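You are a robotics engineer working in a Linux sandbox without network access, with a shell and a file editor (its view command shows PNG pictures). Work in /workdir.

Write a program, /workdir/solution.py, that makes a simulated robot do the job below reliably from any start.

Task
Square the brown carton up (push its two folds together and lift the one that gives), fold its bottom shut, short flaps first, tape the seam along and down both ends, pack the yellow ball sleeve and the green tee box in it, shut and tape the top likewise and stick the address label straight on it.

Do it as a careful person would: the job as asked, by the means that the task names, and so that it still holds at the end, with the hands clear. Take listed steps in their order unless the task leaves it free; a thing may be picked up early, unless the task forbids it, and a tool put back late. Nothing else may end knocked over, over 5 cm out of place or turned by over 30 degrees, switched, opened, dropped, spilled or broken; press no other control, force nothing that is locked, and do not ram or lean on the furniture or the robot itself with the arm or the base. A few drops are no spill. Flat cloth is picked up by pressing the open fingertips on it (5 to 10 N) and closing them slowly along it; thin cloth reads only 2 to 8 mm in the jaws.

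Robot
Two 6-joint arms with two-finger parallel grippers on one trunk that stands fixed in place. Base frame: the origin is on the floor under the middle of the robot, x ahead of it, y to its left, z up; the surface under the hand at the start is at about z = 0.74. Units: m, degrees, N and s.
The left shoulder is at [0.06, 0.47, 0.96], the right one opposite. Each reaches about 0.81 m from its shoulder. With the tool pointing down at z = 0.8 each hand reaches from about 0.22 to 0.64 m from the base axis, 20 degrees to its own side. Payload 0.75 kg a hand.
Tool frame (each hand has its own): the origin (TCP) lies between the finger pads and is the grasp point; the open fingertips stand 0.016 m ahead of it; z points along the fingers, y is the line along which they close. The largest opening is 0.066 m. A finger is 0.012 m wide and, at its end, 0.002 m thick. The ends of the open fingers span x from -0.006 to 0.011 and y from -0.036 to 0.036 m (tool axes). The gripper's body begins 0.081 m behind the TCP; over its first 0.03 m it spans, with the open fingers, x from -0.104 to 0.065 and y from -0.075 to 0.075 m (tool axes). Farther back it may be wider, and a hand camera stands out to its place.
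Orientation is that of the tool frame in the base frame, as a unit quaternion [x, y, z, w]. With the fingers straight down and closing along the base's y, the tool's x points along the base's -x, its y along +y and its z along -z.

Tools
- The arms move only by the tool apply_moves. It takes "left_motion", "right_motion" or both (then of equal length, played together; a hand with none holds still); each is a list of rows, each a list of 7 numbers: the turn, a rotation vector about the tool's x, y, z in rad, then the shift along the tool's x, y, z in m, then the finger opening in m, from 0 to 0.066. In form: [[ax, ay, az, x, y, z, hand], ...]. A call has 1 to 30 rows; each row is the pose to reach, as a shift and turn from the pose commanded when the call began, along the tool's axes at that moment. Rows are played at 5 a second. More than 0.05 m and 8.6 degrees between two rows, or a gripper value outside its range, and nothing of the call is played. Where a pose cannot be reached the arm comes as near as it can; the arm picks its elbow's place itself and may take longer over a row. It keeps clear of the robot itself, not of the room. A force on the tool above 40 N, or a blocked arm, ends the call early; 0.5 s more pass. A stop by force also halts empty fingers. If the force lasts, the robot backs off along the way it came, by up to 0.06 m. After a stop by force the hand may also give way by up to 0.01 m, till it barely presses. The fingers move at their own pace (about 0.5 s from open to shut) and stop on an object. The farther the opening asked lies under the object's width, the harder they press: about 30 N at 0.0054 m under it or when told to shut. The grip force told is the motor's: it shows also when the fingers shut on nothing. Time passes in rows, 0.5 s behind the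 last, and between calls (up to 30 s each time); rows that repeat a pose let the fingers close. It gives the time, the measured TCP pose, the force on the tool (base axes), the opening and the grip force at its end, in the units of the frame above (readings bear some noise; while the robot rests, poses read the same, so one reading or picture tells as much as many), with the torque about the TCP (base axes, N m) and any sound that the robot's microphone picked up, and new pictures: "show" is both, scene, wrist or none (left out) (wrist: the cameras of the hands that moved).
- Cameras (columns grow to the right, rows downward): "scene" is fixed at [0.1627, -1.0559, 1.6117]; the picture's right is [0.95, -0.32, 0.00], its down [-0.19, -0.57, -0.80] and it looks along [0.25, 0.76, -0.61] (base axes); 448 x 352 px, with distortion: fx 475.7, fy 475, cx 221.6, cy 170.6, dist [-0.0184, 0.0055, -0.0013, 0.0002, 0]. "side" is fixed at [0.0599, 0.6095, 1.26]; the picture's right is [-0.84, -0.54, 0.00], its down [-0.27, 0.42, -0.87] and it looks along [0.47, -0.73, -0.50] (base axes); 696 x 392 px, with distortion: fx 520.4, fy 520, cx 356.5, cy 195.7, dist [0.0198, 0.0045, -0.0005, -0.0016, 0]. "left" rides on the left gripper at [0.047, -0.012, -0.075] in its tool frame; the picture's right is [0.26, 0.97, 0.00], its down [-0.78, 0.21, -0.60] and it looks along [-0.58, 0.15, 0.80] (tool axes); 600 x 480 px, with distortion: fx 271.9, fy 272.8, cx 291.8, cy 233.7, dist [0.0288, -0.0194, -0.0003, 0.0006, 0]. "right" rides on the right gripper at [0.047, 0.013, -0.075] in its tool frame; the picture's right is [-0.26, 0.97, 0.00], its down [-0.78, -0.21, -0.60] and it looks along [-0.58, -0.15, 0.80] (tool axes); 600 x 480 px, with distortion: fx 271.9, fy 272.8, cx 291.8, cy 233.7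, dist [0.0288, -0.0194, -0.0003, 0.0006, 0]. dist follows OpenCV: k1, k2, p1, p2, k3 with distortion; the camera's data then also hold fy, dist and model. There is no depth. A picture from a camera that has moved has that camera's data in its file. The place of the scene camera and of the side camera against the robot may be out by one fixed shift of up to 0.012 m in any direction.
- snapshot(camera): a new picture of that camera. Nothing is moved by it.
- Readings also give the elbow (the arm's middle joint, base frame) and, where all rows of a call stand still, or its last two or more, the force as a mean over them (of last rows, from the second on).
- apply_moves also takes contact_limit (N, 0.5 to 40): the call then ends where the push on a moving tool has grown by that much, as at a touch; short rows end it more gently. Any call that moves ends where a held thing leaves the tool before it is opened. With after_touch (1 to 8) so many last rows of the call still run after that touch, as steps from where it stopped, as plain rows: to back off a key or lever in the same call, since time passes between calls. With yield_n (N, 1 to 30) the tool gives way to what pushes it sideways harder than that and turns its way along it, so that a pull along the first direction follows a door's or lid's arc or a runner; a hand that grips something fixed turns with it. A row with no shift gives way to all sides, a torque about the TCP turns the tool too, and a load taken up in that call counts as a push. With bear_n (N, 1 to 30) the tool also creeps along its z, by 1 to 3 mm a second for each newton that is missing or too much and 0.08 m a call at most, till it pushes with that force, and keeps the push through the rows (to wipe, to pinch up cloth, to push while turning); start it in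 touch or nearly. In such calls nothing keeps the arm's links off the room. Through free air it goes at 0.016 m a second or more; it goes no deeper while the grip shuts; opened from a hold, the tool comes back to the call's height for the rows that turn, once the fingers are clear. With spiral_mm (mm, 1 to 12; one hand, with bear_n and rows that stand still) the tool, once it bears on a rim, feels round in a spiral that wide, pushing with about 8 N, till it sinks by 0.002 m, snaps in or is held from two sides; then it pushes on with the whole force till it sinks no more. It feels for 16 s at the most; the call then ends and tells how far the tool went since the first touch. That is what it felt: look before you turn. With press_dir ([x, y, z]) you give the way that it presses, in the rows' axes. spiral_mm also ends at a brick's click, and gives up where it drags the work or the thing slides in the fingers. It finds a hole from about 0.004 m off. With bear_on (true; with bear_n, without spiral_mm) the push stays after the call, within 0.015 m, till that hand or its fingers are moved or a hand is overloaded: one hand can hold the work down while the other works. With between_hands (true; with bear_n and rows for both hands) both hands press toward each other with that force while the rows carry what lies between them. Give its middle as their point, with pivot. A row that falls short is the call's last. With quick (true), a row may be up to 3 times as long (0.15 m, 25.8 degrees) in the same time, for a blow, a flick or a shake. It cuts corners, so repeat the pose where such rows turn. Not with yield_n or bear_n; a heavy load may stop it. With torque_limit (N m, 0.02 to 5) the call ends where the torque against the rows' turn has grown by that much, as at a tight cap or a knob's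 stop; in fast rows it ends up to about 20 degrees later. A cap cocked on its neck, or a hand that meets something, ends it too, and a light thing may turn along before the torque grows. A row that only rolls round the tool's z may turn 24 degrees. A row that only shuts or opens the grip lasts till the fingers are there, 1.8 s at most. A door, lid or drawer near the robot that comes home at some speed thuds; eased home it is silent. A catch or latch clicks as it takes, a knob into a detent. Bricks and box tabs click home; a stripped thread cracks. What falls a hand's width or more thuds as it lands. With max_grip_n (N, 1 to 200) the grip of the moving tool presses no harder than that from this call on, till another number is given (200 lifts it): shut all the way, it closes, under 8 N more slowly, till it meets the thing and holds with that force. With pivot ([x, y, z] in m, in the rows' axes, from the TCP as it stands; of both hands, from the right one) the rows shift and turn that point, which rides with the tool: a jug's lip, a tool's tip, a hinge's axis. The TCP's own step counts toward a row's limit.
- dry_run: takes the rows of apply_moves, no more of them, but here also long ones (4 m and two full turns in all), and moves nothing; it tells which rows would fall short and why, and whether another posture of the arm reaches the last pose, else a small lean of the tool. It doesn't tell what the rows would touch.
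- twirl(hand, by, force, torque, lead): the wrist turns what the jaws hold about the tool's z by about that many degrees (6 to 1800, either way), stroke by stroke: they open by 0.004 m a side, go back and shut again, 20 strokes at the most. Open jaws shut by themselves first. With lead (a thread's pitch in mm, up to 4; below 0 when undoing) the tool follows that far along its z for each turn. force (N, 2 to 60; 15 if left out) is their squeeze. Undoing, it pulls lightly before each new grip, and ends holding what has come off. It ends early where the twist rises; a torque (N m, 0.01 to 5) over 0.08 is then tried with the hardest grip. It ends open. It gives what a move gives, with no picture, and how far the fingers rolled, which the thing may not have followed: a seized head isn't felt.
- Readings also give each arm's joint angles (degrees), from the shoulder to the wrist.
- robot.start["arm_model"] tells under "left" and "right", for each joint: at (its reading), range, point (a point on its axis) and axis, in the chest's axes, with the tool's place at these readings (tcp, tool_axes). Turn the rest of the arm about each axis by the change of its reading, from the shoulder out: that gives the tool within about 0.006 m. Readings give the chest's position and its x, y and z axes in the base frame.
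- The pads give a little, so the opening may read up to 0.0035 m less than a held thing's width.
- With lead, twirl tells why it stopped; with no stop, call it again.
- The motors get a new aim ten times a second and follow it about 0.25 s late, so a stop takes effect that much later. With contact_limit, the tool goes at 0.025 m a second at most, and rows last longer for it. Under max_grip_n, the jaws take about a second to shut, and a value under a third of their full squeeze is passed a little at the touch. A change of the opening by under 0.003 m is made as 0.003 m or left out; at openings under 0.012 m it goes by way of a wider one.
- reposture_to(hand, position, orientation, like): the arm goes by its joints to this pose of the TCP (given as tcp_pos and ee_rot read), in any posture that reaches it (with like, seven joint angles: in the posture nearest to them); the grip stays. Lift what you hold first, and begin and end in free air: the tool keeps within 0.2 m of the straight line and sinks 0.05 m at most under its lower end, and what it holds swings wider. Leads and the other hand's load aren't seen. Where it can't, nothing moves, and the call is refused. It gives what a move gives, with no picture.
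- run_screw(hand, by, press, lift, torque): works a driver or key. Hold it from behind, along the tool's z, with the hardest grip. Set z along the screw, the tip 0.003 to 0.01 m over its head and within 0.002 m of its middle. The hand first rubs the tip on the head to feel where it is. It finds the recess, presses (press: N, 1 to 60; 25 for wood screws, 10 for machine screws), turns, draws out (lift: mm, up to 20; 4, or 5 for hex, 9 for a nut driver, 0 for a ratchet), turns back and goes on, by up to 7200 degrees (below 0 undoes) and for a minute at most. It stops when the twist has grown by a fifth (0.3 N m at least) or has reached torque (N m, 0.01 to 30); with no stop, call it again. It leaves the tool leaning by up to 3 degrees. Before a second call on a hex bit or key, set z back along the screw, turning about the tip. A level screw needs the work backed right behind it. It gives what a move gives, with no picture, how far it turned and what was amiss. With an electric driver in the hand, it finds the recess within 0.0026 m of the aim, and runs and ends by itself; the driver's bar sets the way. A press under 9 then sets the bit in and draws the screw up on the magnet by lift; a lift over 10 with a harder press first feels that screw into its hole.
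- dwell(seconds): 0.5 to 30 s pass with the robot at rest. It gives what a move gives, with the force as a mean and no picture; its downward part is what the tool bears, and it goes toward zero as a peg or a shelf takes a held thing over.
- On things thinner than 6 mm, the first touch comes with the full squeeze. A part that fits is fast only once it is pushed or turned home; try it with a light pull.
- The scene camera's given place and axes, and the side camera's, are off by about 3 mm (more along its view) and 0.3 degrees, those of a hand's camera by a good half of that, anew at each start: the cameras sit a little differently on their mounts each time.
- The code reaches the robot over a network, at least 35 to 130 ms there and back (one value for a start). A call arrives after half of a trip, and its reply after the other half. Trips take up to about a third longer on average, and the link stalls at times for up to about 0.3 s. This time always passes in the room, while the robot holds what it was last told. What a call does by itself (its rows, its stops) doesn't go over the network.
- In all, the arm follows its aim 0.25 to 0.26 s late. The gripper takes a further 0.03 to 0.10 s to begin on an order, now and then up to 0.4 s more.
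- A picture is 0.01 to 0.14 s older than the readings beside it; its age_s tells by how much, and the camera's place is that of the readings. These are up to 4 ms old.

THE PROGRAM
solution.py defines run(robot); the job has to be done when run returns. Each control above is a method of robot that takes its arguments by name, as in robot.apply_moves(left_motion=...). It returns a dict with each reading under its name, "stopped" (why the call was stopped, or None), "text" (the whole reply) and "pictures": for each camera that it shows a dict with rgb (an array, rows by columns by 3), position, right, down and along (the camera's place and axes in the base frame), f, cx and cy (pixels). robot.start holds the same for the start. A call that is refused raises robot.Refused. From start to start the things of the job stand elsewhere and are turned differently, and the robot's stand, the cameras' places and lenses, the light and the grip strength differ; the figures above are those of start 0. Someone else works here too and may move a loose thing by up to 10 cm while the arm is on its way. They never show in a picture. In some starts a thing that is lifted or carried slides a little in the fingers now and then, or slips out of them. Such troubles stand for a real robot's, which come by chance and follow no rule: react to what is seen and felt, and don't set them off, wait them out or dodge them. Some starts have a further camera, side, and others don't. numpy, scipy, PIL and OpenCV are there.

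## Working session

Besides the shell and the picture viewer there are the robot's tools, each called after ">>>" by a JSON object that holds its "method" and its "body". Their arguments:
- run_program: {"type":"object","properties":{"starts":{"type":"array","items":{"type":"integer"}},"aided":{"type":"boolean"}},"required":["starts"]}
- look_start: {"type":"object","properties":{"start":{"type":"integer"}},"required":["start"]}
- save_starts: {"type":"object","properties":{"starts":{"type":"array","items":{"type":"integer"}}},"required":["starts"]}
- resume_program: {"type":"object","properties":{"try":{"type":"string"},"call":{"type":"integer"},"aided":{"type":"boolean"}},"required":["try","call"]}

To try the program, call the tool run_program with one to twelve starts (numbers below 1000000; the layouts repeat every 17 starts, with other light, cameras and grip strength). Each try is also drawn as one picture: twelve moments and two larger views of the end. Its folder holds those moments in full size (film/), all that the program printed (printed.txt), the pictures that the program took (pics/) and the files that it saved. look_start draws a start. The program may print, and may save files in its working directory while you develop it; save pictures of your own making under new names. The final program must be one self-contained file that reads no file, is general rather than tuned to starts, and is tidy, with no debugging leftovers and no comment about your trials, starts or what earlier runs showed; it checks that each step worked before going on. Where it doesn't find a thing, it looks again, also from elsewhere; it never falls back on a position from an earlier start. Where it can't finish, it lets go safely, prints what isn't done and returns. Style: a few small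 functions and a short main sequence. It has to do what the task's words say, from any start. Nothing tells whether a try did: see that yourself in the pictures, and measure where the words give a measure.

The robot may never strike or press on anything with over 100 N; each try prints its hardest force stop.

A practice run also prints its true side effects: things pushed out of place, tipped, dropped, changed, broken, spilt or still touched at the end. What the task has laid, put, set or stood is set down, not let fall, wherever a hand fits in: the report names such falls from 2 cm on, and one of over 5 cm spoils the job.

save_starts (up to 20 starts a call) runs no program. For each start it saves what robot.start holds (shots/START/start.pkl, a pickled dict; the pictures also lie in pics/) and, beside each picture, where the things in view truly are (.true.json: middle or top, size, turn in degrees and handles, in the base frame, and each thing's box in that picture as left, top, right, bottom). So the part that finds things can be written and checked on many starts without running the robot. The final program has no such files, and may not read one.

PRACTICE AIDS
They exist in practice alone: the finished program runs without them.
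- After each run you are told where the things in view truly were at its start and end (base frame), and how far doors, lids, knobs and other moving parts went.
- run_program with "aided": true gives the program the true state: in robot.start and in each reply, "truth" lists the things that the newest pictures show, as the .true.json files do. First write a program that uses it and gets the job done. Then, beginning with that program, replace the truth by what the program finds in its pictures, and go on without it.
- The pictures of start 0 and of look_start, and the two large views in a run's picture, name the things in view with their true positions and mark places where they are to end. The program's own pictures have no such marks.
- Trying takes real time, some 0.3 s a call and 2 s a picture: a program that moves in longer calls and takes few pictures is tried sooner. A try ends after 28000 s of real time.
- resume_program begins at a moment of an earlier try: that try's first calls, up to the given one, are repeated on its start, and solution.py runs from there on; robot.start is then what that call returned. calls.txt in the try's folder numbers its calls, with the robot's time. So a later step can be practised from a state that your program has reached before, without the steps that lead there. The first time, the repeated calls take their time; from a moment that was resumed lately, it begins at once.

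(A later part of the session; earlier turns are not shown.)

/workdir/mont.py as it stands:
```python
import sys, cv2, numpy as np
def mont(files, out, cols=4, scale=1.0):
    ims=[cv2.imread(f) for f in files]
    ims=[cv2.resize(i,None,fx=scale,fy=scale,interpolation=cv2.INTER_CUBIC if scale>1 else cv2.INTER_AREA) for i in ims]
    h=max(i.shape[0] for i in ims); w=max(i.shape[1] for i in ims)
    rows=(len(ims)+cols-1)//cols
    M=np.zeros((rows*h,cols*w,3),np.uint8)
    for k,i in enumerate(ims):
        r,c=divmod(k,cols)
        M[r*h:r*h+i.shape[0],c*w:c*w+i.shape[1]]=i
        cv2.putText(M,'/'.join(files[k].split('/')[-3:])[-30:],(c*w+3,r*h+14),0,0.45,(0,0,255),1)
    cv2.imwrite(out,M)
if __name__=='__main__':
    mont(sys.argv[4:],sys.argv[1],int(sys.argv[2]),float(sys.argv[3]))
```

View /workdir/v/a.png

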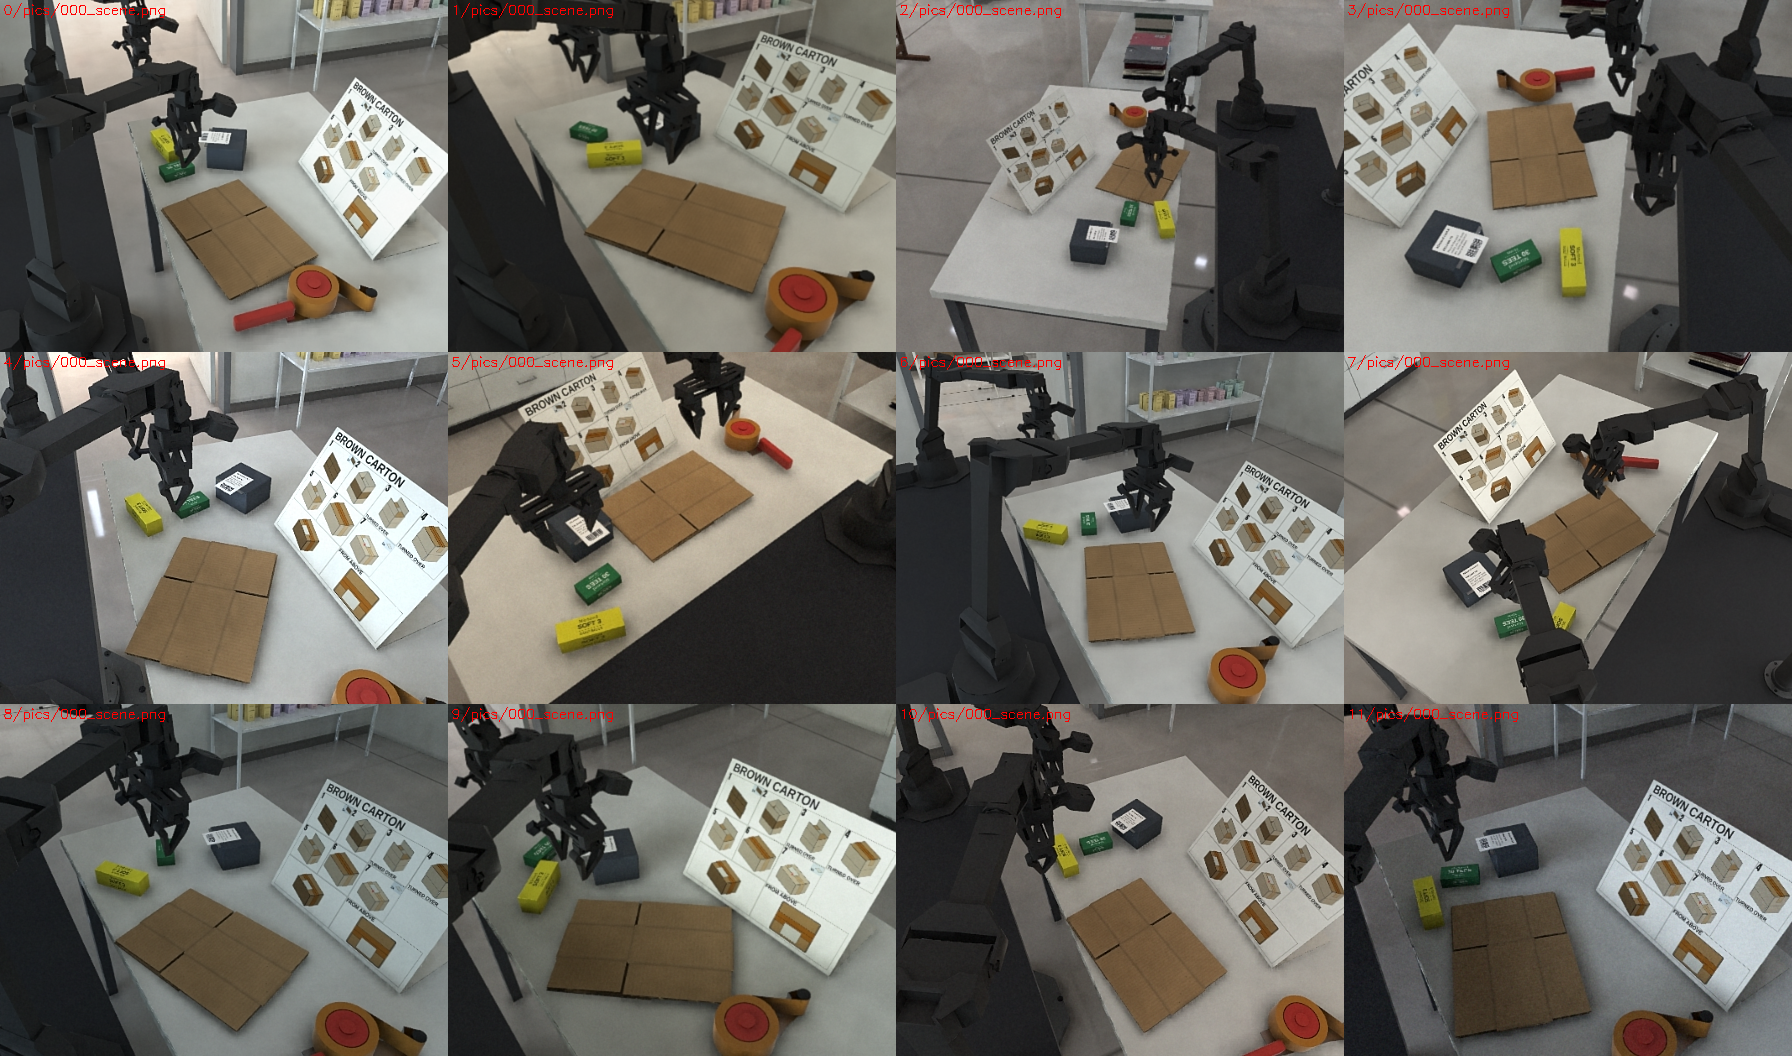

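View /workdir/v/b.png

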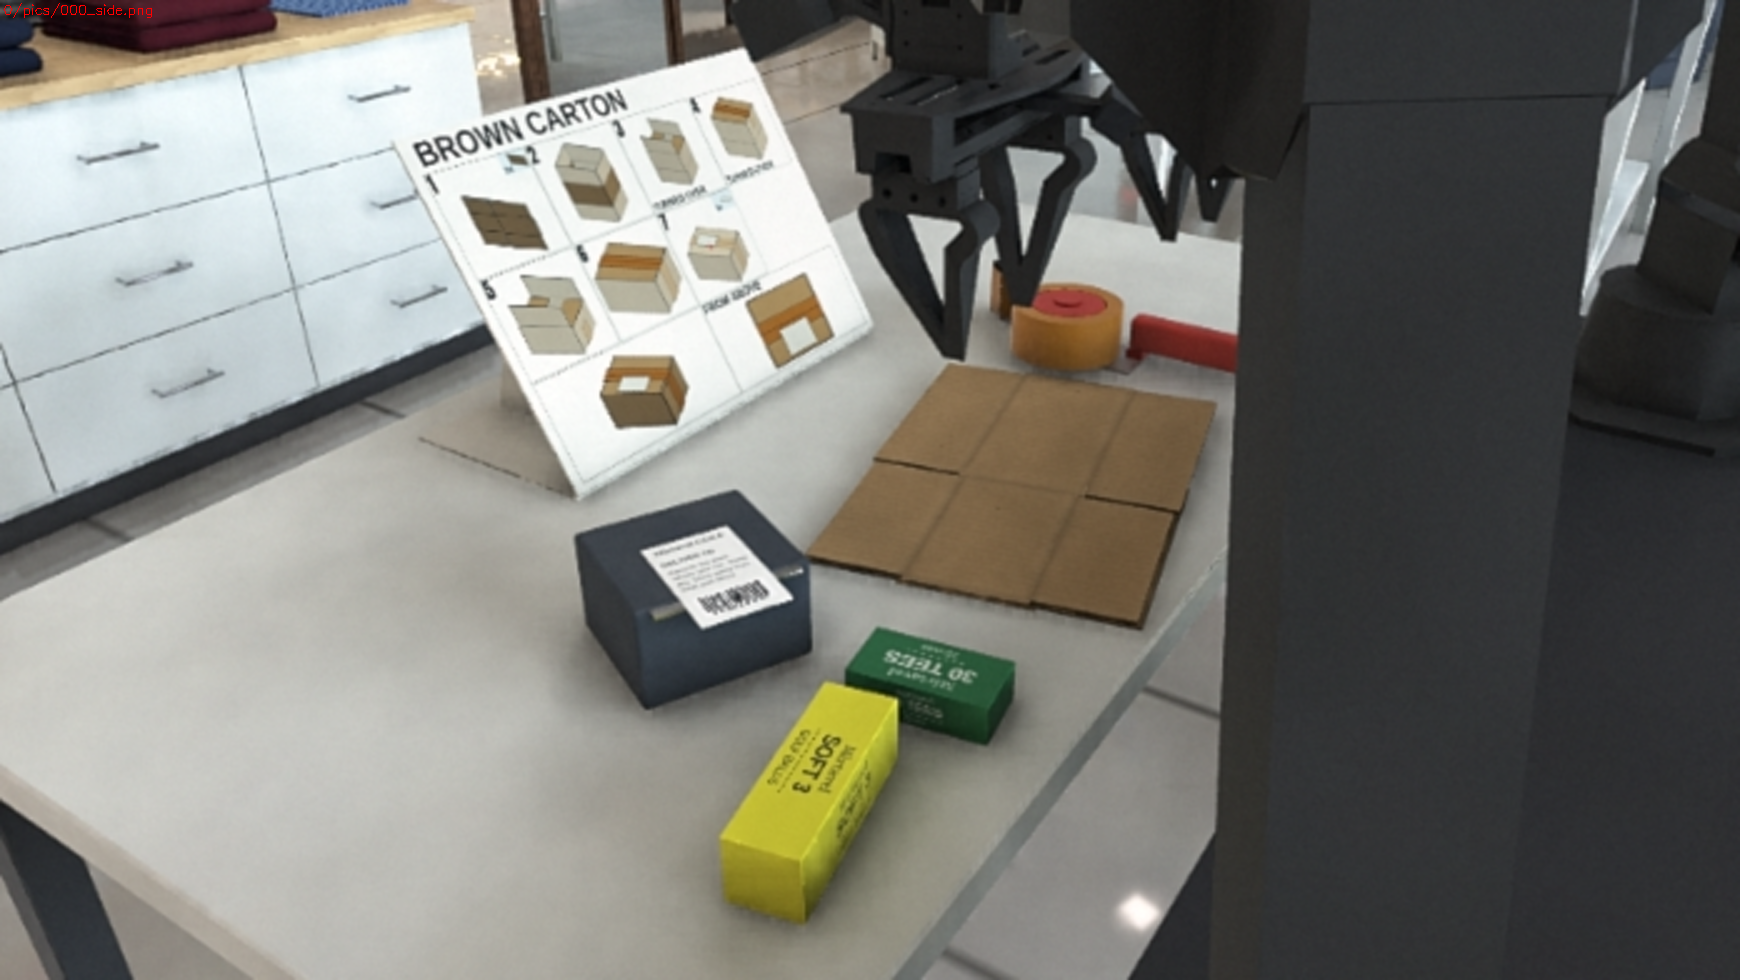

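```bash
cd /workdir; python3 - <<'E'
import pickle, numpy as np
from scipy.spatial.transform import Rotation as R
np.set_printoptions(precision=4,suppress=True,linewidth=200)
for s in range(17):
    d=pickle.load(open(f'shots/{s}/start.pkl','rb'))
    print(s,d['chest position'],d['left_tcp_pos'],d['right_tcp_pos'],list(d['pictures']),[ (p['rgb'].shape[:2],round(p['f'])) for p in d['pictures'].values()], d['pictures']['scene']['position'])
for s in (0,5):
  d=pickle.load(open(f'shots/{s}/start.pkl','rb'))
  for side in('left','right'):
    m=d['arm_model'][side]
    P=np.array(m['point']);A=np.array(m['axis']);q=np.radians(m['at']);tcp=np.array(m['tcp']);T=np.array(m['tool_axes'])
    # unwind
    for i in range(6,-1,-1):
        if i==2: continue
        r=R.from_rotvec(-q[i]*A[i]/np.linalg.norm(A[i]))
        for j in range(i+1,7):
            P[j]=P[i]+r.apply(P[j]-P[i]);A[j]=r.apply(A[j])
        tcp=P[i]+r.apply(tcp-P[i]);T=r.apply(T)
    print(side);print(np.c_[P,A]);print(tcp,T)
E
```

```text
0 [-0.0001, -0.0, 0.9598] [0.327, 0.1333, 1.05] [0.362, -0.2084, 0.9962] ['scene', 'right', 'left', 'side'] [((352, 448), 476), ((480, 600), 272), ((480, 600), 272), ((392, 696), 520)] [ 0.1627 -1.0559  1.6117]
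1 [-0.0001, 0.0001, 0.9599] [0.3511, 0.023, 0.9926] [0.3515, -0.319, 0.9831] ['scene', 'right', 'left', 'side'] [((352, 448), 412), ((480, 600), 272), ((480, 600), 272), ((392, 696), 520)] [ 0.0693 -0.7974  1.3302]
2 [0.0, 0.0001, 0.9601] [0.3768, 0.1793, 0.994] [0.3344, -0.1098, 0.9912] ['scene', 'right', 'left', 'side'] [((352, 448), 476), ((480, 600), 272), ((480, 600), 272), ((392, 696), 520)] [0.313  1.284  1.8631]
3 [-0.0, 0.0001, 0.96] [0.2794, 0.0744, 1.0464] [0.3399, -0.2428, 1.0146] ['scene', 'right', 'left', 'side'] [((352, 448), 396), ((480, 600), 272), ((480, 600), 272), ((392, 696), 516)] [0.3426 0.4509 1.4955]
4 [-0.0, 0.0001, 0.9599] [0.3393, 0.0956, 1.0044] [0.3641, -0.2036, 1.0432] ['scene', 'right', 'left', 'side'] [((352, 448), 405), ((480, 600), 272), ((480, 600), 272), ((392, 696), 520)] [ 0.2571 -0.7756  1.4697]
5 [-0.0001, 0.0001, 0.9599] [0.3323, 0.118, 1.0103] [0.3562, -0.2183, 1.0709] ['scene', 'right', 'left', 'side'] [((352, 448), 417), ((480, 600), 272), ((480, 600), 272), ((392, 696), 520)] [-0.1289  0.2781  1.5446]
6 [-0.0001, 0.0002, 0.9601] [0.3413, 0.0872, 1.0103] [0.4523, -0.321, 0.988] ['scene', 'right', 'left', 'side'] [((352, 448), 359), ((480, 600), 272), ((480, 600), 272), ((392, 696), 520)] [ 0.0771 -0.897   1.4533]
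7 [-0.0, -0.0, 0.9602] [0.3744, 0.1842, 0.9967] [0.3756, -0.1795, 0.9856] ['scene', 'right', 'left', 'side'] [((352, 448), 476), ((480, 600), 272), ((480, 600), 272), ((392, 696), 520)] [0.013  0.5958 1.9117]
8 [0.0, -0.0001, 0.9601] [0.3926, 0.1398, 0.9768] [0.3353, -0.2494, 1.0671] ['scene', 'right', 'left', 'side'] [((352, 448), 434), ((480, 600), 272), ((480, 600), 272), ((392, 696), 520)] [ 0.1168 -0.8291  1.4514]
9 [0.0001, 0.0001, 0.9598] [0.3442, 0.0751, 1.0011] [0.3764, -0.1794, 1.0072] ['scene', 'right', 'left', 'side'] [((352, 448), 455), ((480, 600), 272), ((480, 600), 272), ((392, 696), 520)] [ 0.14   -0.7414  1.4864]
10 [0.0001, 0.0, 0.9598] [0.3788, 0.1751, 0.9866] [0.2693, -0.1039, 1.0602] ['scene', 'right', 'left', 'side'] [((352, 448), 360), ((480, 600), 272), ((480, 600), 272), ((392, 696), 520)] [ 0.2076 -0.5806  1.5854]
11 [0.0001, -0.0001, 0.96] [0.3288, 0.1275, 1.0164] [0.3374, -0.1022, 1.0401] ['scene', 'right', 'left', 'side'] [((352, 448), 465), ((480, 600), 272), ((480, 600), 272), ((392, 696), 520)] [ 0.2085 -0.7813  1.5073]
12 [0.0001, 0.0, 0.9601] [0.3606, 0.6745, 1.0645] [0.3016, -0.1846, 1.0733] ['scene', 'right', 'left', 'side'] [((352, 448), 476), ((480, 600), 272), ((480, 600), 272), ((392, 696), 520)] [-0.1902  0.783   2.0233]
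13 [0.0, -0.0, 0.96] [0.2833, 0.0534, 1.0583] [0.359, -0.2875, 0.9885] ['scene', 'right', 'left', 'side'] [((352, 448), 377), ((480, 600), 272), ((480, 600), 272), ((392, 696), 520)] [ 0.3276 -0.8054  1.5037]
14 [0.0001, -0.0002, 0.96] [0.3754, 0.1813, 0.9889] [0.3718, -0.188, 0.9772] ['scene', 'right', 'left', 'side'] [((352, 448), 373), ((480, 600), 272), ((480, 600), 272), ((392, 696), 513)] [ 0.2099 -0.7241  1.4563]
15 [0.0002, 0.0001, 0.96] [0.2777, 0.0789, 1.0779] [0.4254, -0.2909, 0.9845] ['scene', 'right', 'left', 'side'] [((352, 448), 329), ((480, 600), 272), ((480, 600), 272), ((392, 696), 520)] [ 0.4736 -0.7492  1.5313]
16 [0.0001, 0.0, 0.96] [0.4072, 0.5658, 0.9372] [0.2722, -0.3537, 1.0059] ['scene', 'right', 'left', 'side'] [((352, 448), 370), ((480, 600), 272), ((480, 600), 272), ((392, 696), 511)] [-0.166   0.6846  1.5125]
left
[[ 0.06    0.47   -0.048   0.      0.     -1.    ]
 [ 0.06    0.47    0.      0.      1.      0.    ]
 [ 0.06    0.47    0.      0.      0.      0.    ]
 [ 0.1196  0.4701  0.3     0.      1.     -0.    ]
 [ 0.1195  0.47    0.5     0.0001 -0.     -1.    ]
 [ 0.1195  0.47    0.6     0.      1.     -0.    ]
 [ 0.1195  0.47    0.7048  0.     -0.0001 -1.    ]]
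[0.1194 0.47   0.7997] [[ 1.     -0.0008  0.0008]
 [ 0.0008  1.     -0.    ]
 [-0.0008  0.0001  1.    ]]
right
[[ 0.06   -0.47   -0.0481  0.      0.      1.    ]
 [ 0.06   -0.47   -0.     -0.      1.      0.    ]
 [ 0.06   -0.47   -0.      0.      0.      0.    ]
 [ 0.1195 -0.47    0.3    -0.      1.      0.    ]
 [ 0.1195 -0.4699  0.5    -0.0001 -0.      1.    ]
 [ 0.1195 -0.47    0.5999 -0.      1.     -0.    ]
 [ 0.1194 -0.47    0.7046  0.      0.      1.    ]]
[ 0.1193 -0.47    0.7996] [[ 1.      0.0009  0.0008]
 [-0.0008  1.     -0.    ]
 [-0.0008  0.      1.    ]]
left
[[ 0.06    0.47   -0.048   0.      0.     -1.    ]
 [ 0.06    0.47   -0.     -0.0001  1.      0.    ]
 [ 0.06    0.47   -0.      0.      0.      0.    ]
 [ 0.1195  0.47    0.3    -0.0001  1.      0.    ]
 [ 0.1196  0.47    0.5001 -0.0001 -0.     -1.    ]
 [ 0.1196  0.47    0.6001 -0.0001  1.      0.    ]
 [ 0.1196  0.47    0.7048 -0.      0.0001 -1.    ]]
[0.1196 0.4699 0.7998] [[ 1.     -0.0007  0.0008]
 [ 0.0006  1.      0.    ]
 [-0.0008 -0.0001  1.    ]]
right
[[ 0.06   -0.47   -0.0481  0.      0.      1.    ]
 [ 0.06   -0.47    0.     -0.0001  1.      0.    ]
 [ 0.06   -0.47    0.      0.      0.      0.    ]
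 [ 0.1196 -0.47    0.3    -0.0001  1.     -0.    ]
 [ 0.1196 -0.47    0.5001 -0.      0.      1.    ]
 [ 0.1196 -0.47    0.6001 -0.0001  1.      0.    ]
 [ 0.1196 -0.47    0.7049 -0.0001  0.      1.    ]]
[ 0.1195 -0.47    0.7999] [[ 1.      0.0009  0.0009]
 [-0.0009  1.     -0.    ]
 [-0.0009  0.      1.    ]]
```

```bash
mkdir -p /workdir/dev && cd /workdir/dev && cat > kin.py <<'E'
import time
import numpy as np
import cv2
from scipy.spatial.transform import Rotation as Rot

SIDES = ("left", "right")
SIGN = {"left": -1.0, "right": 1.0}
SHOULDER = {"left": np.array([0.06, 0.47, 0.96]), "right": np.array([0.06, -0.47, 0.96])}
Q_LO = np.radians([-175, -104, 2, -175, -105, -175])
Q_HI = np.radians([175, 70, 178, 175, 126, 175])
TABLE = 0.74
X, Y, Z = np.eye(3)
OPEN = 0.066


def unit(v):
    v = np.asarray(v, float)
    return v / np.linalg.norm(v)


def rot(axis, deg):
    return Rot.from_rotvec(unit(axis) * np.radians(deg)).as_matrix()


def pose(p, R=np.eye(3)):
    T = np.eye(4)
    T[:3, :3], T[:3, 3] = R, p
    return T


def inv(T):
    return pose(-T[:3, :3].T @ T[:3, 3], T[:3, :3].T)


def at(T, p):
    return np.asarray(p, float) @ T[:3, :3].T + T[:3, 3]


def axes(z, x=None, y=None):
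    z = unit(z)
    if y is None:
        y = np.cross(z, x)
    y = unit(y - z * np.dot(y, z))
    return np.column_stack([np.cross(y, z), y, z])


def rotvec(R):
    return Rot.from_matrix(R).as_rotvec()


def angle(A, B):
    return np.degrees(np.linalg.norm(rotvec(A[:3, :3].T @ B[:3, :3])))


def blend(A, B, s):
    R = A[:3, :3] @ Rot.from_rotvec(s * rotvec(A[:3, :3].T @ B[:3, :3])).as_matrix()
    return pose((1 - s) * A[:3, 3] + s * B[:3, 3], R)


def rz(a):
    c, s = np.cos(a), np.sin(a)
    return np.array([[c, -s, 0], [s, c, 0], [0, 0, 1]])


def ry(a):
    c, s = np.cos(a), np.sin(a)
    return np.array([[c, 0, s], [0, 1, 0], [-s, 0, c]])


def fk(side, q, chain=False):
    s = SIGN[side]
    R = rz(s * q[0]) @ ry(q[1])
    elbow = SHOULDER[side] + R @ [0.0595, 0, 0.3]
    R = R @ ry(q[2])
    wrist = elbow + 0.3 * R[:, 2]
    R = R @ rz(s * q[3]) @ ry(q[4]) @ rz(s * q[5])
    T = pose(wrist + 0.2 * R[:, 2], R)
    return (T, elbow, wrist) if chain else T


def ik_all(side, T):
    s = SIGN[side]
    w = T[:3, 3] - 0.2 * T[:3, 2] - SHOULDER[side]
    upper, bend = np.hypot(0.0595, 0.3), np.arctan2(0.0595, 0.3)
    d = np.linalg.norm(w)
    c = (d * d - upper ** 2 - 0.09) / (0.6 * upper)
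    if abs(c) > 1:
        return []
    g = np.arccos(c)
    q2 = np.arctan2(np.hypot(w[0], w[1]), w[2]) - np.arctan2(0.3 * np.sin(g), upper + 0.3 * c) - bend
    yaw, q3 = np.arctan2(w[1], w[0]), g + bend
    M = (rz(yaw) @ ry(q2 + q3)).T @ T[:3, :3]
    out = []
    for f in (1, -1):
        q5 = f * np.arccos(np.clip(M[2, 2], -1, 1))
        q4, q6 = np.arctan2(f * M[1, 2], f * M[0, 2]), np.arctan2(f * M[2, 1], -f * M[2, 0])
        q = np.array([s * yaw, q2, q3, s * q4, q5, s * q6])
        if np.all(q >= Q_LO) and np.all(q <= Q_HI):
            out.append(q)
    return out


def ik(side, T, near):
    found = ik_all(side, T)
    return min(found, key=lambda q: np.abs(q - near).sum()) if found else None
E
cat > /workdir/dev/t0.py <<'E'
from kin import *
import pickle
d=pickle.load(open('../shots/0/start.pkl','rb'))
for s in SIDES:
    q=np.radians(np.delete(d[s+'_joint angles'],2))
    T=fk(s,q);print(T[:3,3],d[s+'_tcp_pos'],Rot.from_matrix(T[:3,:3]).as_quat(),np.degrees(ik(s,T,q)-q))
E
python3 t0.py; cd ..; python3 mont.py v/a.png 3 1 $(for i in 1 2 3 4 5 6 15 16 12; do echo shots/$i/pics/000_side.png; done)
```

```text
[0.32690713 0.13324701 1.04999423] [0.327, 0.1333, 1.05] [ 0.00261791  0.99996573  0.00614226 -0.00489453] [ 6.36110936e-15 -6.36110936e-15  1.27222187e-14 -2.09854916e-15
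 -1.27222187e-14 -6.36110936e-15]
[ 0.36193557 -0.20798848  0.99591944] [0.362, -0.2084, 0.9962] [-0.00188555  0.99996701 -0.0057933  -0.00537246] [ 0.00000000e+00  0.00000000e+00  1.27222187e-14  1.61512542e-16
 -1.27222187e-14 -6.36110936e-15]
```

View /workdir/v/a.png

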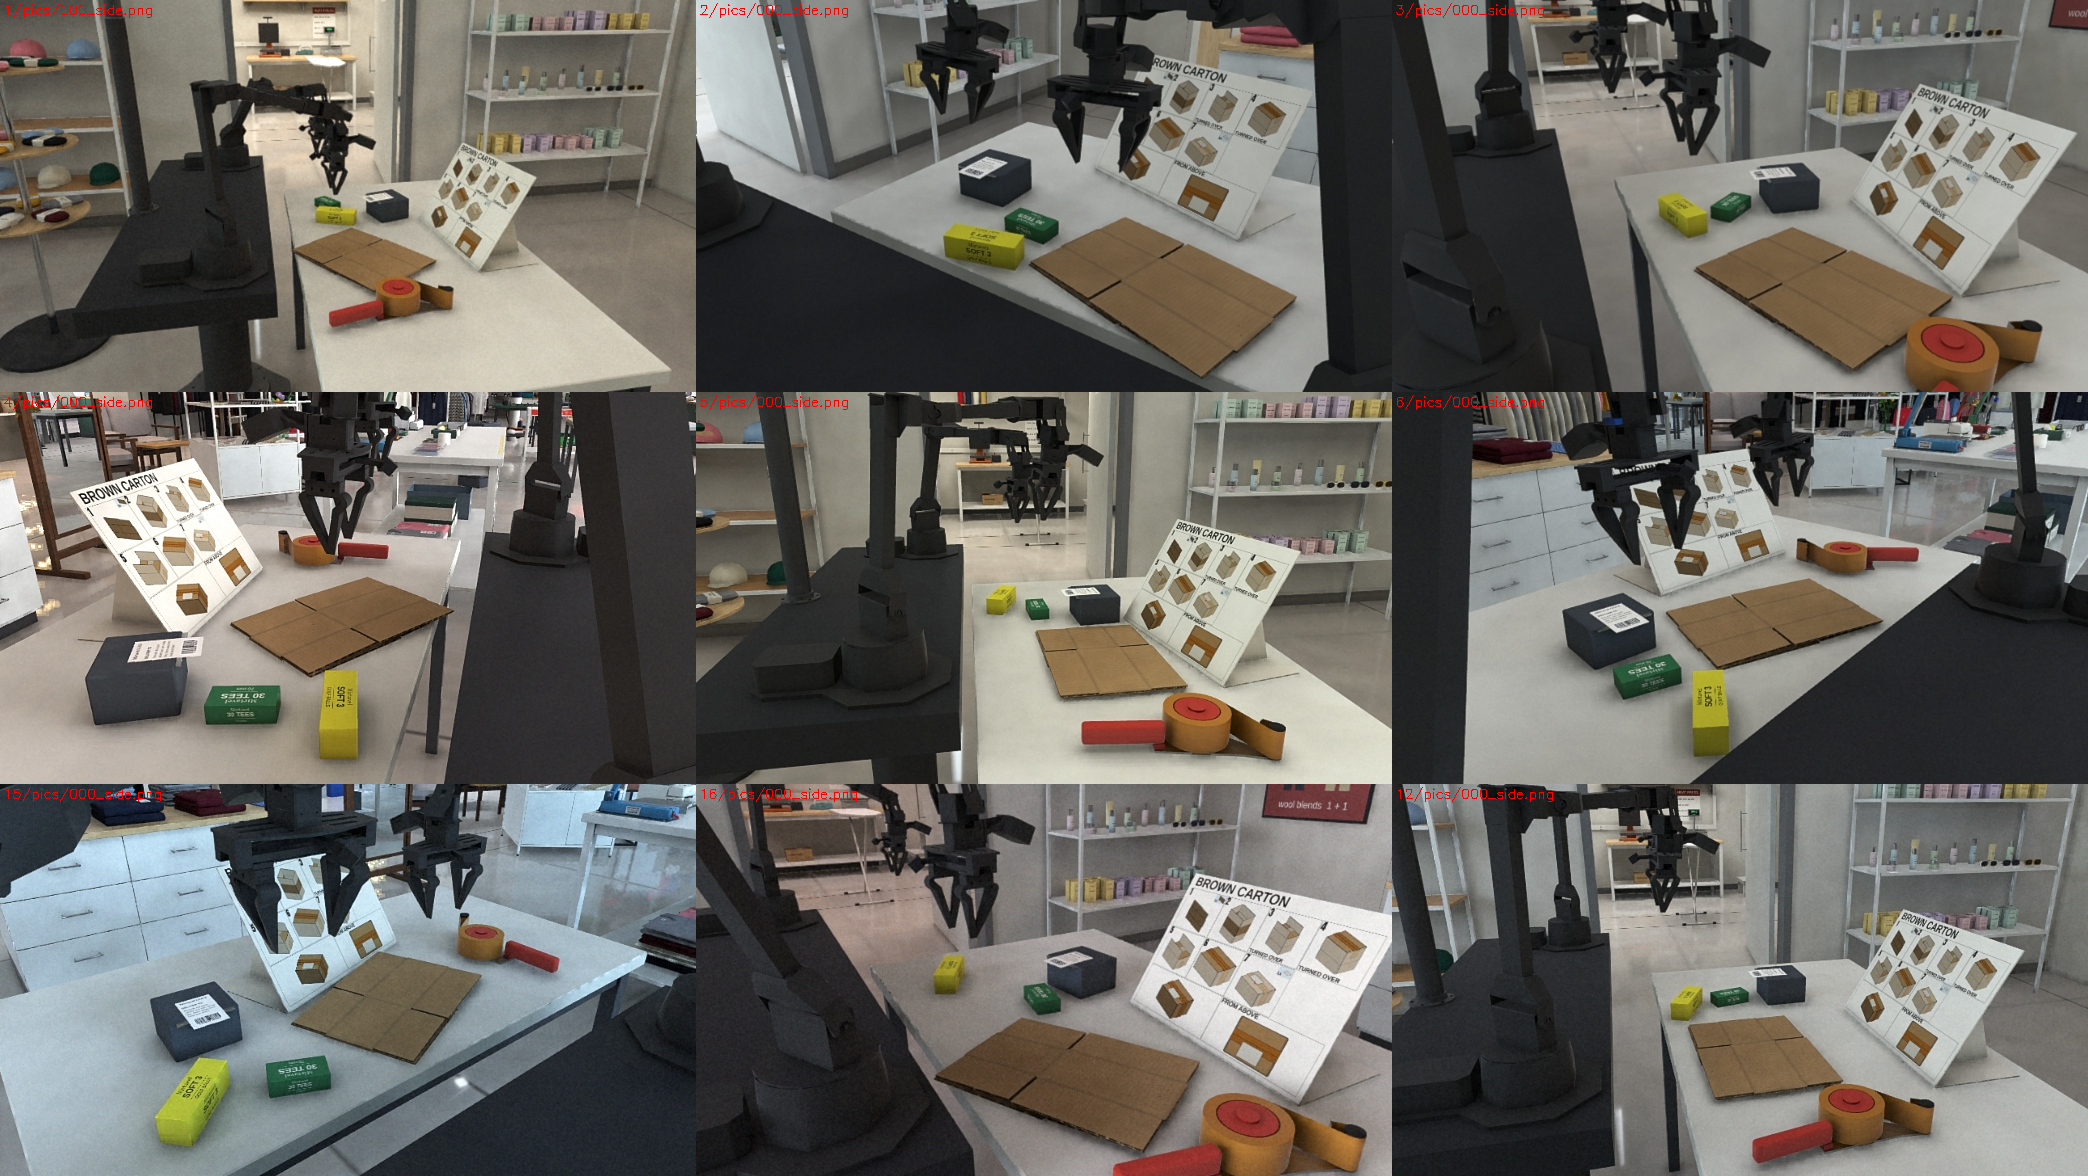

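```bash
cd /workdir/dev && cat > mot.py <<'E'


class Rig:
    def __init__(self, robot):
        self.robot = robot
        self.last = robot.start
        self.cmd = {s: self.tcp(s) for s in SIDES}
        self.grip = {s: (OPEN if self.last[s + "_width"] > 0.06 else 0.0) for s in SIDES}

    def tcp(self, s):
        return pose(self.last[s + "_tcp_pos"], Rot.from_quat(self.last[s + "_ee_rot"]).as_matrix())

    def q(self, s):
        return np.radians(np.delete(self.last[s + "_joint angles"], 2))

    def force(self, s):
        return np.array(self.last[s + "_wrist_force"])

    def width(self, s):
        return self.last[s + "_width"]

    def play(self, paths, grips=None, **opts):
        n = max(len(p) for p in paths.values())
        for i in range(0, n, 30):
            args, ends = {}, {}
            for s, path in paths.items():
                path = list(path) + [path[-1]] * (n - len(path))
                g = (grips or {}).get(s, self.grip[s])
                g = list(g) + [g[-1]] * (n - len(g)) if np.ndim(g) else [g] * n
                rows = []
                for T, w in zip(path[i:i + 30], g[i:i + 30]):
                    D = inv(self.cmd[s]) @ T
                    rows.append([*map(float, rotvec(D[:3, :3])), *map(float, D[:3, 3]), float(w)])
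                    ends[s] = (T, w)
                args[s + "_motion"] = rows
            self.last = self.robot.apply_moves(**args, **opts)
            for s, (T, w) in ends.items():
                self.cmd[s], self.grip[s] = T, w
            if self.last["stopped"]:
                print("STOP", self.last["stopped"])
                for s in paths:
                    self.cmd[s] = self.tcp(s)
                return self.last["stopped"]

    def line(self, s, goals, step=0.03, turn=7.0):
        out, A = [], self.cmd[s]
        for B in goals:
            n = int(np.ceil(max(np.linalg.norm(A[:3, 3] - B[:3, 3]) / step, angle(A, B) / turn, 1)))
            out += [blend(A, B, (k + 1) / n) for k in range(n)]
            A = B
        return out

    def move(self, s, *goals, grip=None, step=0.03, turn=7.0, **opts):
        return self.play({s: self.line(s, goals, step, turn)}, None if grip is None else {s: grip}, **opts)

    def both(self, L, R, step=0.03, turn=7.0, grips=None, **opts):
        G = {"left": L, "right": R}
        n = max(len(self.line(s, [G[s]], step, turn)) for s in SIDES)
        return self.play({s: [blend(self.cmd[s], G[s], (k + 1) / n) for k in range(n)] for s in SIDES}, grips, **opts)

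    def jaws(self, s, w, **opts):
        return self.play({s: [self.cmd[s]] * 2}, {s: w}, **opts)

    def repose(self, s, T, q=None):
        like = {} if q is None else {"like": [float(a) for a in np.insert(np.degrees(q), 2, 0)]}
        self.last = self.robot.reposture_to(hand=s, position=[float(a) for a in T[:3, 3]],
                                            orientation=[float(a) for a in Rot.from_matrix(T[:3, :3]).as_quat()], **like)
        self.cmd[s] = T

    def snap(self, cam):
        self.last = self.robot.snapshot(camera=cam)
        return self.last["pictures"][cam]


CAM = {s: pose([0.047, 0.0125 * SIGN[s], -0.075],
               axes([-0.58, -0.15 * SIGN[s], 0.80], x=[-0.26 * SIGN[s], 0.97, 0])) for s in SIDES}


def view_pose(s, eye, target, near):
    best = None
    for roll in range(0, 360, 10):
        T = pose(eye, axes(np.subtract(target, eye), x=Y) @ rot(Z, roll)) @ inv(CAM[s])
        q = ik(s, T, near)
        if q is not None and T[2, 3] > TABLE + 0.04:
            c = np.abs(q - near).sum() + 3 * T[2, 2]
            if best is None or c < best[0]:
                best = (c, T, q)
    return best and best[1:]


def rep(r, s, tag=""):
    T, C = r.tcp(s), r.cmd[s]
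    print(tag, s, "t=%.1f" % r.last["time"], "pos", T[:3, 3].round(4), "err mm", ((T - C)[:3, 3] * 1000).round(1),
          "rot err", np.degrees(rotvec(T[:3, :3] @ C[:3, :3].T)).round(1), "F", r.force(s), "w", r.width(s), "q", np.degrees(r.q(s)).round(0))
E
cat > build.sh <<'E'
#!/bin/bash
cd /workdir/dev; cat kin.py mot.py "$@" > ../solution.py; python3 -m py_compile ../solution.py
E
chmod +x build.sh
cat > e1.py <<'E'

def run(robot):
    np.set_printoptions(suppress=True, linewidth=200)
    r = Rig(robot)
    def view(s, eye, tgt):
        v = view_pose(s, eye, tgt, r.q(s))
        if not v:
            print("no view", eye); return
        try:
            r.repose(s, *v)
        except robot.Refused as e:
            print("refused", e); return
        rep(r, s)
        r.snap(s)
        print(r.last.get("truth") and [t for t in r.last["truth"] if t["name"] in ("red tape gun", "leaflet", "label feeder")])
    t=time.time()
    view("right", [0.55, -0.25, 1.05], [0.75, -0.25, 0.87])
    print(r.last["text"]); print(r.last.keys())
    view("right", [0.62, -0.15, 1.02], [0.75, -0.15, 0.92])
    view("right", [0.62, -0.32, 1.02], [0.75, -0.32, 0.92])
    view("right", [0.47, -0.57, 1.0], [0.47, -0.57, 0.76])
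    view("right", [0.56, -0.57, 0.93], [0.56, -0.57, 0.76])
    view("right", [0.56, -0.45, 0.91], [0.56, -0.57, 0.76])
    view("right", [0.56, -0.70, 0.91], [0.56, -0.57, 0.76])
    view("left", [0.35, 0.05, 0.92], [0.49, 0.02, 0.81])
    view("left", [0.45, 0.2, 0.90], [0.49, 0.02, 0.81])
    print(time.time()-t)
E
./build.sh e1.py
```

```text
(no output)
```

>>> {"method": "run_program", "body": {"starts": [5], "aided": true}}

```text
start 5: the program crashed; ended at 2 s after 2 calls; force stops 0; side effects: none; picture: runs/002_start5/film.png
truly, at the start (base frame, m): brown carton middle [0.482, -0.173, 0.742], turned -90.0 degrees; yellow ball sleeve middle [0.285, 0.143, 0.763], turned -111.0 degrees; brown carton inside top [0.437, -0.173, 0.818], turned -90.0 degrees; green tee box middle [0.378, 0.068, 0.755], turned 93.0 degrees; address label middle [0.489, 0.018, 0.815], turned -87.0 degrees; label feeder middle [0.524, 0.019, 0.777], turned -87.0 degrees; brown carton left bottom flap middle [0.397, -0.143, 0.748], turned to 0.0 degrees (shut 90.0, open 0.0); brown carton front bottom flap middle [0.393, -0.174, 0.742], turned to 0.0 degrees (shut 90.0, open 0.0); brown carton back bottom flap middle [0.394, -0.324, 0.751], turned to 0.0 degrees (shut 90.0, open 0.0); brown carton right bottom flap middle [0.398, -0.354, 0.744], turned to -0.0 degrees (shut 90.0, open 0.0); brown carton left wall middle [0.482, -0.143, 0.748], turned to 2.0 degrees (shut 90.0, open 0.0); brown carton back wall middle [0.483, -0.323, 0.751], turned to 178.0 degrees (shut 90.0, open 0.0); brown carton right wall middle [0.483, -0.353, 0.744], turned to 2.0 degrees (shut 90.0, open 0.0); brown carton left top flap middle [0.567, -0.142, 0.748], turned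 to 0.0 degrees (shut 90.0, open 0.0); brown carton front top flap middle [0.571, -0.172, 0.742], turned to 0.0 degrees (shut 90.0, open 0.0); brown carton back top flap middle [0.572, -0.322, 0.751], turned to 0.0 degrees (shut 90.0, open 0.0)
truly, at the end (base frame, m): brown carton middle [0.482, -0.173, 0.742], turned -90.0 degrees; yellow ball sleeve middle [0.285, 0.143, 0.763], turned -111.0 degrees; brown carton inside top [0.437, -0.173, 0.818], turned -90.0 degrees; green tee box middle [0.378, 0.068, 0.755], turned 93.0 degrees; address label middle [0.489, 0.018, 0.815], turned -87.0 degrees; leaflet middle [0.736, -0.201, 0.873], turned -79.0 degrees; brown carton back top flap middle [0.572, -0.322, 0.751], turned to 0.0 degrees (shut 90.0, open 0.0); brown carton front top flap middle [0.571, -0.172, 0.742], turned to 0.0 degrees (shut 90.0, open 0.0); brown carton right top flap middle [0.568, -0.352, 0.744], turned to -0.0 degrees (shut 90.0, open 0.0); brown carton left top flap middle [0.567, -0.142, 0.748], turned to 0.0 degrees (shut 90.0, open 0.0); brown carton back wall middle [0.483, -0.323, 0.751], turned to 178.0 degrees (shut 90.0, open 0.0); brown carton right wall middle [0.483, -0.353, 0.744], turned to 2.0 degrees (shut 90.0, open 0.0); brown carton left wall middle [0.482, -0.143, 0.748], turned to 2.0 degrees (shut 90.0, open 0.0); brown carton back bottom flap middle [0.394, -0.324, 0.751], turned to 0.0 degrees (shut 90.0, open 0.0); label feeder middle [0.524, 0.019, 0.777], turned -87.0 degrees; brown carton right bottom flap middle [0.398, -0.354, 0.744], turned to -0.0 degrees (shut 90.0, open 0.0)
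truly, parts that move: brown carton left bottom flap turns from 90 (shut) to 0 (open) degrees: 0 at the start, 0 to 0 on the way, 0 at the end; brown carton front bottom flap turns from 90 (shut) to 0 (open) degrees: 0 at the start, 0 to 0 on the way, 0 at the end; brown carton back bottom flap turns from 90 (shut) to 0 (open) degrees: 0 at the start, 0 to 0 on the way, 0 at the end; brown carton right bottom flap turns from 90 (shut) to 0 (open) degrees: -0 at the start, -0 to -0 on the way, -0 at the end; brown carton left wall turns from 90 (shut) to 0 (open) degrees: 2 at the start, 2 to 2 on the way, 2 at the end; brown carton back wall turns from 90 (shut) to 0 (open) degrees: 178 at the start, 178 to 178 on the way, 178 at the end; brown carton right wall turns from 90 (shut) to 0 (open) degrees: 2 at the start, 2 to 2 on the way, 2 at the end; brown carton left top flap turns from 90 (shut) to 0 (open) degrees: 0 at the start, 0 to 0 on the way, 0 at the end
 right t=1.7 pos [ 0.6097 -0.2516  0.9761] err mm [-2.6 -2.3 -9.8] rot err [-0.8  1.4 -0.2] F [-7.9 -3.2 -1.4] w 0.0661 q [21. 46. 36.  1. 87. 14.]
[{'name': 'leaflet', 'centre': [0.736, -0.201, 0.873], 'size': [0.42, 0.193, 0.265], 'yaw': -79.0, 'tilt': 0, 'foot_top_z': [0.74, 1.005]}, {'name': 'label feeder', 'centre': [0.524, 0.019, 0.777], 'size': [0.12, 0.118, 0.075], 'yaw': -87.0, 'tilt': 0, 'foot_top_z': [0.74, 0.815]}]
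taken
dict_keys(['stopped', 'text', 'taken', 'truth', 'pictures'])
Traceback (most recent call last):
  File "solution.py", line 218, in run
    view("right", [0.62, -0.15, 1.02], [0.75, -0.15, 0.92])
    ~~~~^^^^^^^^^^^^^^^^^^^^^^^^^^^^^^^^^^^^^^^^^^^^^^^^^^^
  File "solution.py", line 205, in view
    v = view_pose(s, eye, tgt, r.q(s))
                               ~~~^^^
  File "solution.py", line 119, in q
    return np.radians(np.delete(self.last[s + "_joint angles"], 2))
                                ~~~~~~~~~^^^^^^^^^^^^^^^^^^^^^
KeyError: 'right_joint angles'
```

```bash
cd /workdir/dev && python3 - <<'E'
s=open('mot.py').read()
s=s.replace('''        self.last = self.robot.snapshot(camera=cam)
        return self.last["pictures"][cam]''','''        self.shot = self.robot.snapshot(camera=cam)
        return self.shot["pictures"][cam]''')
open('mot.py','w').write(s)
s=open('e1.py').read()
s=s.replace('r.last.get("truth") and [t for t in r.last["truth"] if t["name"] in ("red tape gun", "leaflet", "label feeder")]','[t for t in r.shot["truth"] if t["name"] in ("red tape gun",)]')
open('e1.py','w').write(s)
E
./build.sh e1.py
```

```text
(no output)
```

>>> {"method": "run_program", "body": {"starts": [5], "aided": true}}

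```text
start 5: the program ran to its end; ended at 16 s after 18 calls; force stops 0; side effects: none; picture: runs/003_start5/film.png
truly, at the start (base frame, m): brown carton middle [0.482, -0.173, 0.742], turned -90.0 degrees; yellow ball sleeve middle [0.285, 0.143, 0.763], turned -111.0 degrees; brown carton inside top [0.437, -0.173, 0.818], turned -90.0 degrees; green tee box middle [0.378, 0.068, 0.755], turned 93.0 degrees; address label middle [0.489, 0.018, 0.815], turned -87.0 degrees; label feeder middle [0.524, 0.019, 0.777], turned -87.0 degrees; brown carton left bottom flap middle [0.397, -0.143, 0.748], turned to 0.0 degrees (shut 90.0, open 0.0); brown carton front bottom flap middle [0.393, -0.174, 0.742], turned to 0.0 degrees (shut 90.0, open 0.0); brown carton back bottom flap middle [0.394, -0.324, 0.751], turned to 0.0 degrees (shut 90.0, open 0.0); brown carton right bottom flap middle [0.398, -0.354, 0.744], turned to -0.0 degrees (shut 90.0, open 0.0); brown carton left wall middle [0.482, -0.143, 0.748], turned to 2.0 degrees (shut 90.0, open 0.0); brown carton back wall middle [0.483, -0.323, 0.751], turned to 178.0 degrees (shut 90.0, open 0.0); brown carton right wall middle [0.483, -0.353, 0.744], turned to 2.0 degrees (shut 90.0, open 0.0); brown carton left top flap middle [0.567, -0.142, 0.748], turned to 0.0 degrees (shut 90.0, open 0.0); brown carton front top flap middle [0.571, -0.172, 0.742], turned to 0.0 degrees (shut 90.0, open 0.0); brown carton back top flap middle [0.572, -0.322, 0.751], turned to 0.0 degrees (shut 90.0, open 0.0)
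truly, at the end (base frame, m): brown carton middle [0.482, -0.173, 0.742], turned -90.0 degrees; yellow ball sleeve middle [0.285, 0.143, 0.763], turned -111.0 degrees; brown carton inside top [0.437, -0.173, 0.818], turned -90.0 degrees; green tee box middle [0.378, 0.068, 0.755], turned 93.0 degrees; address label middle [0.489, 0.018, 0.815], turned -87.0 degrees; red tape gun middle [0.543, -0.609, 0.769], turned -8.0 degrees; label feeder middle [0.524, 0.019, 0.777], turned -87.0 degrees; brown carton left wall middle [0.482, -0.143, 0.748], turned to 2.0 degrees (shut 90.0, open 0.0); brown carton left bottom flap middle [0.397, -0.143, 0.748], turned to 0.0 degrees (shut 90.0, open 0.0); brown carton right top flap middle [0.568, -0.352, 0.744], turned to -0.0 degrees (shut 90.0, open 0.0); brown carton left top flap middle [0.567, -0.142, 0.748], turned to 0.0 degrees (shut 90.0, open 0.0); brown carton right wall middle [0.483, -0.353, 0.744], turned to 2.0 degrees (shut 90.0, open 0.0); brown carton front bottom flap middle [0.393, -0.174, 0.742], turned to 0.0 degrees (shut 90.0, open 0.0); brown carton back top flap middle [0.572, -0.322, 0.751], turned to 0.0 degrees (shut 90.0, open 0.0); brown carton front top flap middle [0.571, -0.172, 0.742], turned to 0.0 degrees (shut 90.0, open 0.0); brown carton back wall middle [0.483, -0.323, 0.751], turned to 178.0 degrees (shut 90.0, open 0.0)
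truly, parts that move: brown carton left bottom flap turns from 90 (shut) to 0 (open) degrees: 0 at the start, 0 to 0 on the way, 0 at the end; brown carton front bottom flap turns from 90 (shut) to 0 (open) degrees: 0 at the start, 0 to 0 on the way, 0 at the end; brown carton back bottom flap turns from 90 (shut) to 0 (open) degrees: 0 at the start, 0 to 0 on the way, 0 at the end; brown carton right bottom flap turns from 90 (shut) to 0 (open) degrees: -0 at the start, -0 to -0 on the way, -0 at the end; brown carton left wall turns from 90 (shut) to 0 (open) degrees: 2 at the start, 2 to 2 on the way, 2 at the end; brown carton back wall turns from 90 (shut) to 0 (open) degrees: 178 at the start, 178 to 178 on the way, 178 at the end; brown carton right wall turns from 90 (shut) to 0 (open) degrees: 2 at the start, 2 to 2 on the way, 2 at the end; brown carton left top flap turns from 90 (shut) to 0 (open) degrees: 0 at the start, 0 to 0 on the way, 0 at the end
s [ 0.6869 -0.1467  0.9494] err mm [ -1.8  -1.7 -13.6] rot err [-1.1  1.4  0.1] F [-7.8 -3.3 -0.3] w 0.0661 q [22. 58. 25. 20. 60. 48.]
[]
 right t=4.6 pos [ 0.6876 -0.3239  0.9336] err mm [  0.2  -6.6 -27.7] rot err [-0.3  2.8 -1.1] F [ 0.6  0.1 -2.2] w 0.0661 q [ 9. 56. 27. 14. 78. 17.]
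[{'name': 'red tape gun', 'centre': [0.518, -0.584, 0.769], 'size': [0.307, 0.125, 0.058], 'yaw': -7.0, 'tilt': 0, 'foot_top_z': [0.74, 0.798], 'handles': [[0.423, -0.59, 0.769]]}]
 right t=6.4 pos [ 0.4645 -0.567   0.8948] err mm [ -1.3  -1.4 -16. ] rot err [-0.1  1.7 -0.2] F [ 6.4 -2.4 -1.4] w 0.0661 q [-21.  40.  69.  17. 105.  14.]
[{'name': 'red tape gun', 'centre': [0.518, -0.584, 0.769], 'size': [0.307, 0.125, 0.058], 'yaw': -7.0, 'tilt': 0, 'foot_top_z': [0.74, 0.798], 'handles': [[0.423, -0.59, 0.769]]}]
 right t=7.8 pos [ 0.5521 -0.5656  0.8341] err mm [-5.5 -1.1 -6.7] rot err [0.1 1.2 0.1] F [-7.4  2.9  1.8] w 0.0661 q [-21.  58.  47.  27. 102.  33.]
[{'name': 'red tape gun', 'centre': [0.518, -0.584, 0.769], 'size': [0.307, 0.125, 0.058], 'yaw': -7.0, 'tilt': 0, 'foot_top_z': [0.74, 0.798], 'handles': [[0.423, -0.59, 0.769]]}]
 right t=9.4 pos [ 0.5502 -0.5003  0.8178] err mm [ -5.6   2.  -19.8] rot err [0.4 2.4 0.1] F [10.8 -0.7 -1.2] w 0.0661 q [ -0.  58.  47.  -8. 101.  43.]
[{'name': 'red tape gun', 'centre': [0.518, -0.584, 0.769], 'size': [0.307, 0.125, 0.058], 'yaw': -7.0, 'tilt': 0, 'foot_top_z': [0.74, 0.798], 'handles': [[0.423, -0.59, 0.769]]}]
 right t=12.3 pos [ 0.5525 -0.6423  0.822 ] err mm [ -5.8   3.7 -16.8] rot err [ 0.7  2.3 -0.2] F [-1.4  0.7 -1.5] w 0.0661 q [ -20.   56.   47.    1.   92. -109.]
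[{'name': 'red tape gun', 'centre': [0.543, -0.609, 0.769], 'size': [0.307, 0.125, 0.058], 'yaw': -8.0, 'tilt': 0, 'foot_top_z': [0.74, 0.798], 'handles': [[0.448, -0.614, 0.769]]}]
 left t=13.9 pos [0.4119 0.041  0.8521] err mm [-3.6  5.4 -8.8] rot err [1.2 1.1 0.7] F [-2.9  5.4  0.5] w 0.0661 q [53. 38. 74. -9. 55. 36.]
[{'name': 'red tape gun', 'centre': [0.543, -0.609, 0.769], 'size': [0.307, 0.125, 0.058], 'yaw': -8.0, 'tilt': 0, 'foot_top_z': [0.74, 0.798], 'handles': [[0.448, -0.614, 0.769]]}]
 left t=16.2 pos [0.4615 0.1263 0.8362] err mm [ -4.3   2.2 -19.3] rot err [ 1.2  1.9 -0.5] F [ 6.6 -3.4 -2.4] w 0.0661 q [ 31.  36.  84.  33.  52. -71.]
[{'name': 'red tape gun', 'centre': [0.543, -0.609, 0.769], 'size': [0.307, 0.125, 0.058], 'yaw': -8.0, 'tilt': 0, 'foot_top_z': [0.74, 0.798], 'handles': [[0.448, -0.614, 0.769]]}]
16.07404661178589
```

```bash
cd /workdir; ls runs/003_start5 runs/003_start5/pics; cat runs/003_start5/calls.txt | head -30; python3 mont.py v/a.png 3 1.1 $(ls runs/003_start5/pics/*.png | grep -v /000_)
```

```text
runs/003_start5:
calls.txt
film
film.png
pics
printed.txt
solution.py

runs/003_start5/pics:
000_left.json
000_left.png
000_right.json
000_right.png
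000_scene.json
000_scene.png
000_side.json
000_side.png
002_right.json
002_right.png
004_right.json
004_right.png
006_right.json
006_right.png
009_right.json
009_right.png
011_right.json
011_right.png
013_right.json
013_right.png
016_right.json
016_right.png
018_left.json
018_left.png
020_left.json
020_left.png
1 1.7 s reposture_to
2 1.8 s snapshot
3 3.2 s reposture_to
4 3.3 s snapshot
5 4.6 s reposture_to
6 4.7 s snapshot
7 6.4 s reposture_to
8 6.5 s snapshot
9 7.8 s reposture_to
10 7.9 s snapshot
11 9.4 s reposture_to
12 9.6 s snapshot
13 12.3 s reposture_to
14 12.4 s snapshot
15 13.9 s reposture_to
16 14.0 s snapshot
17 16.2 s reposture_to
18 16.4 s snapshot
```

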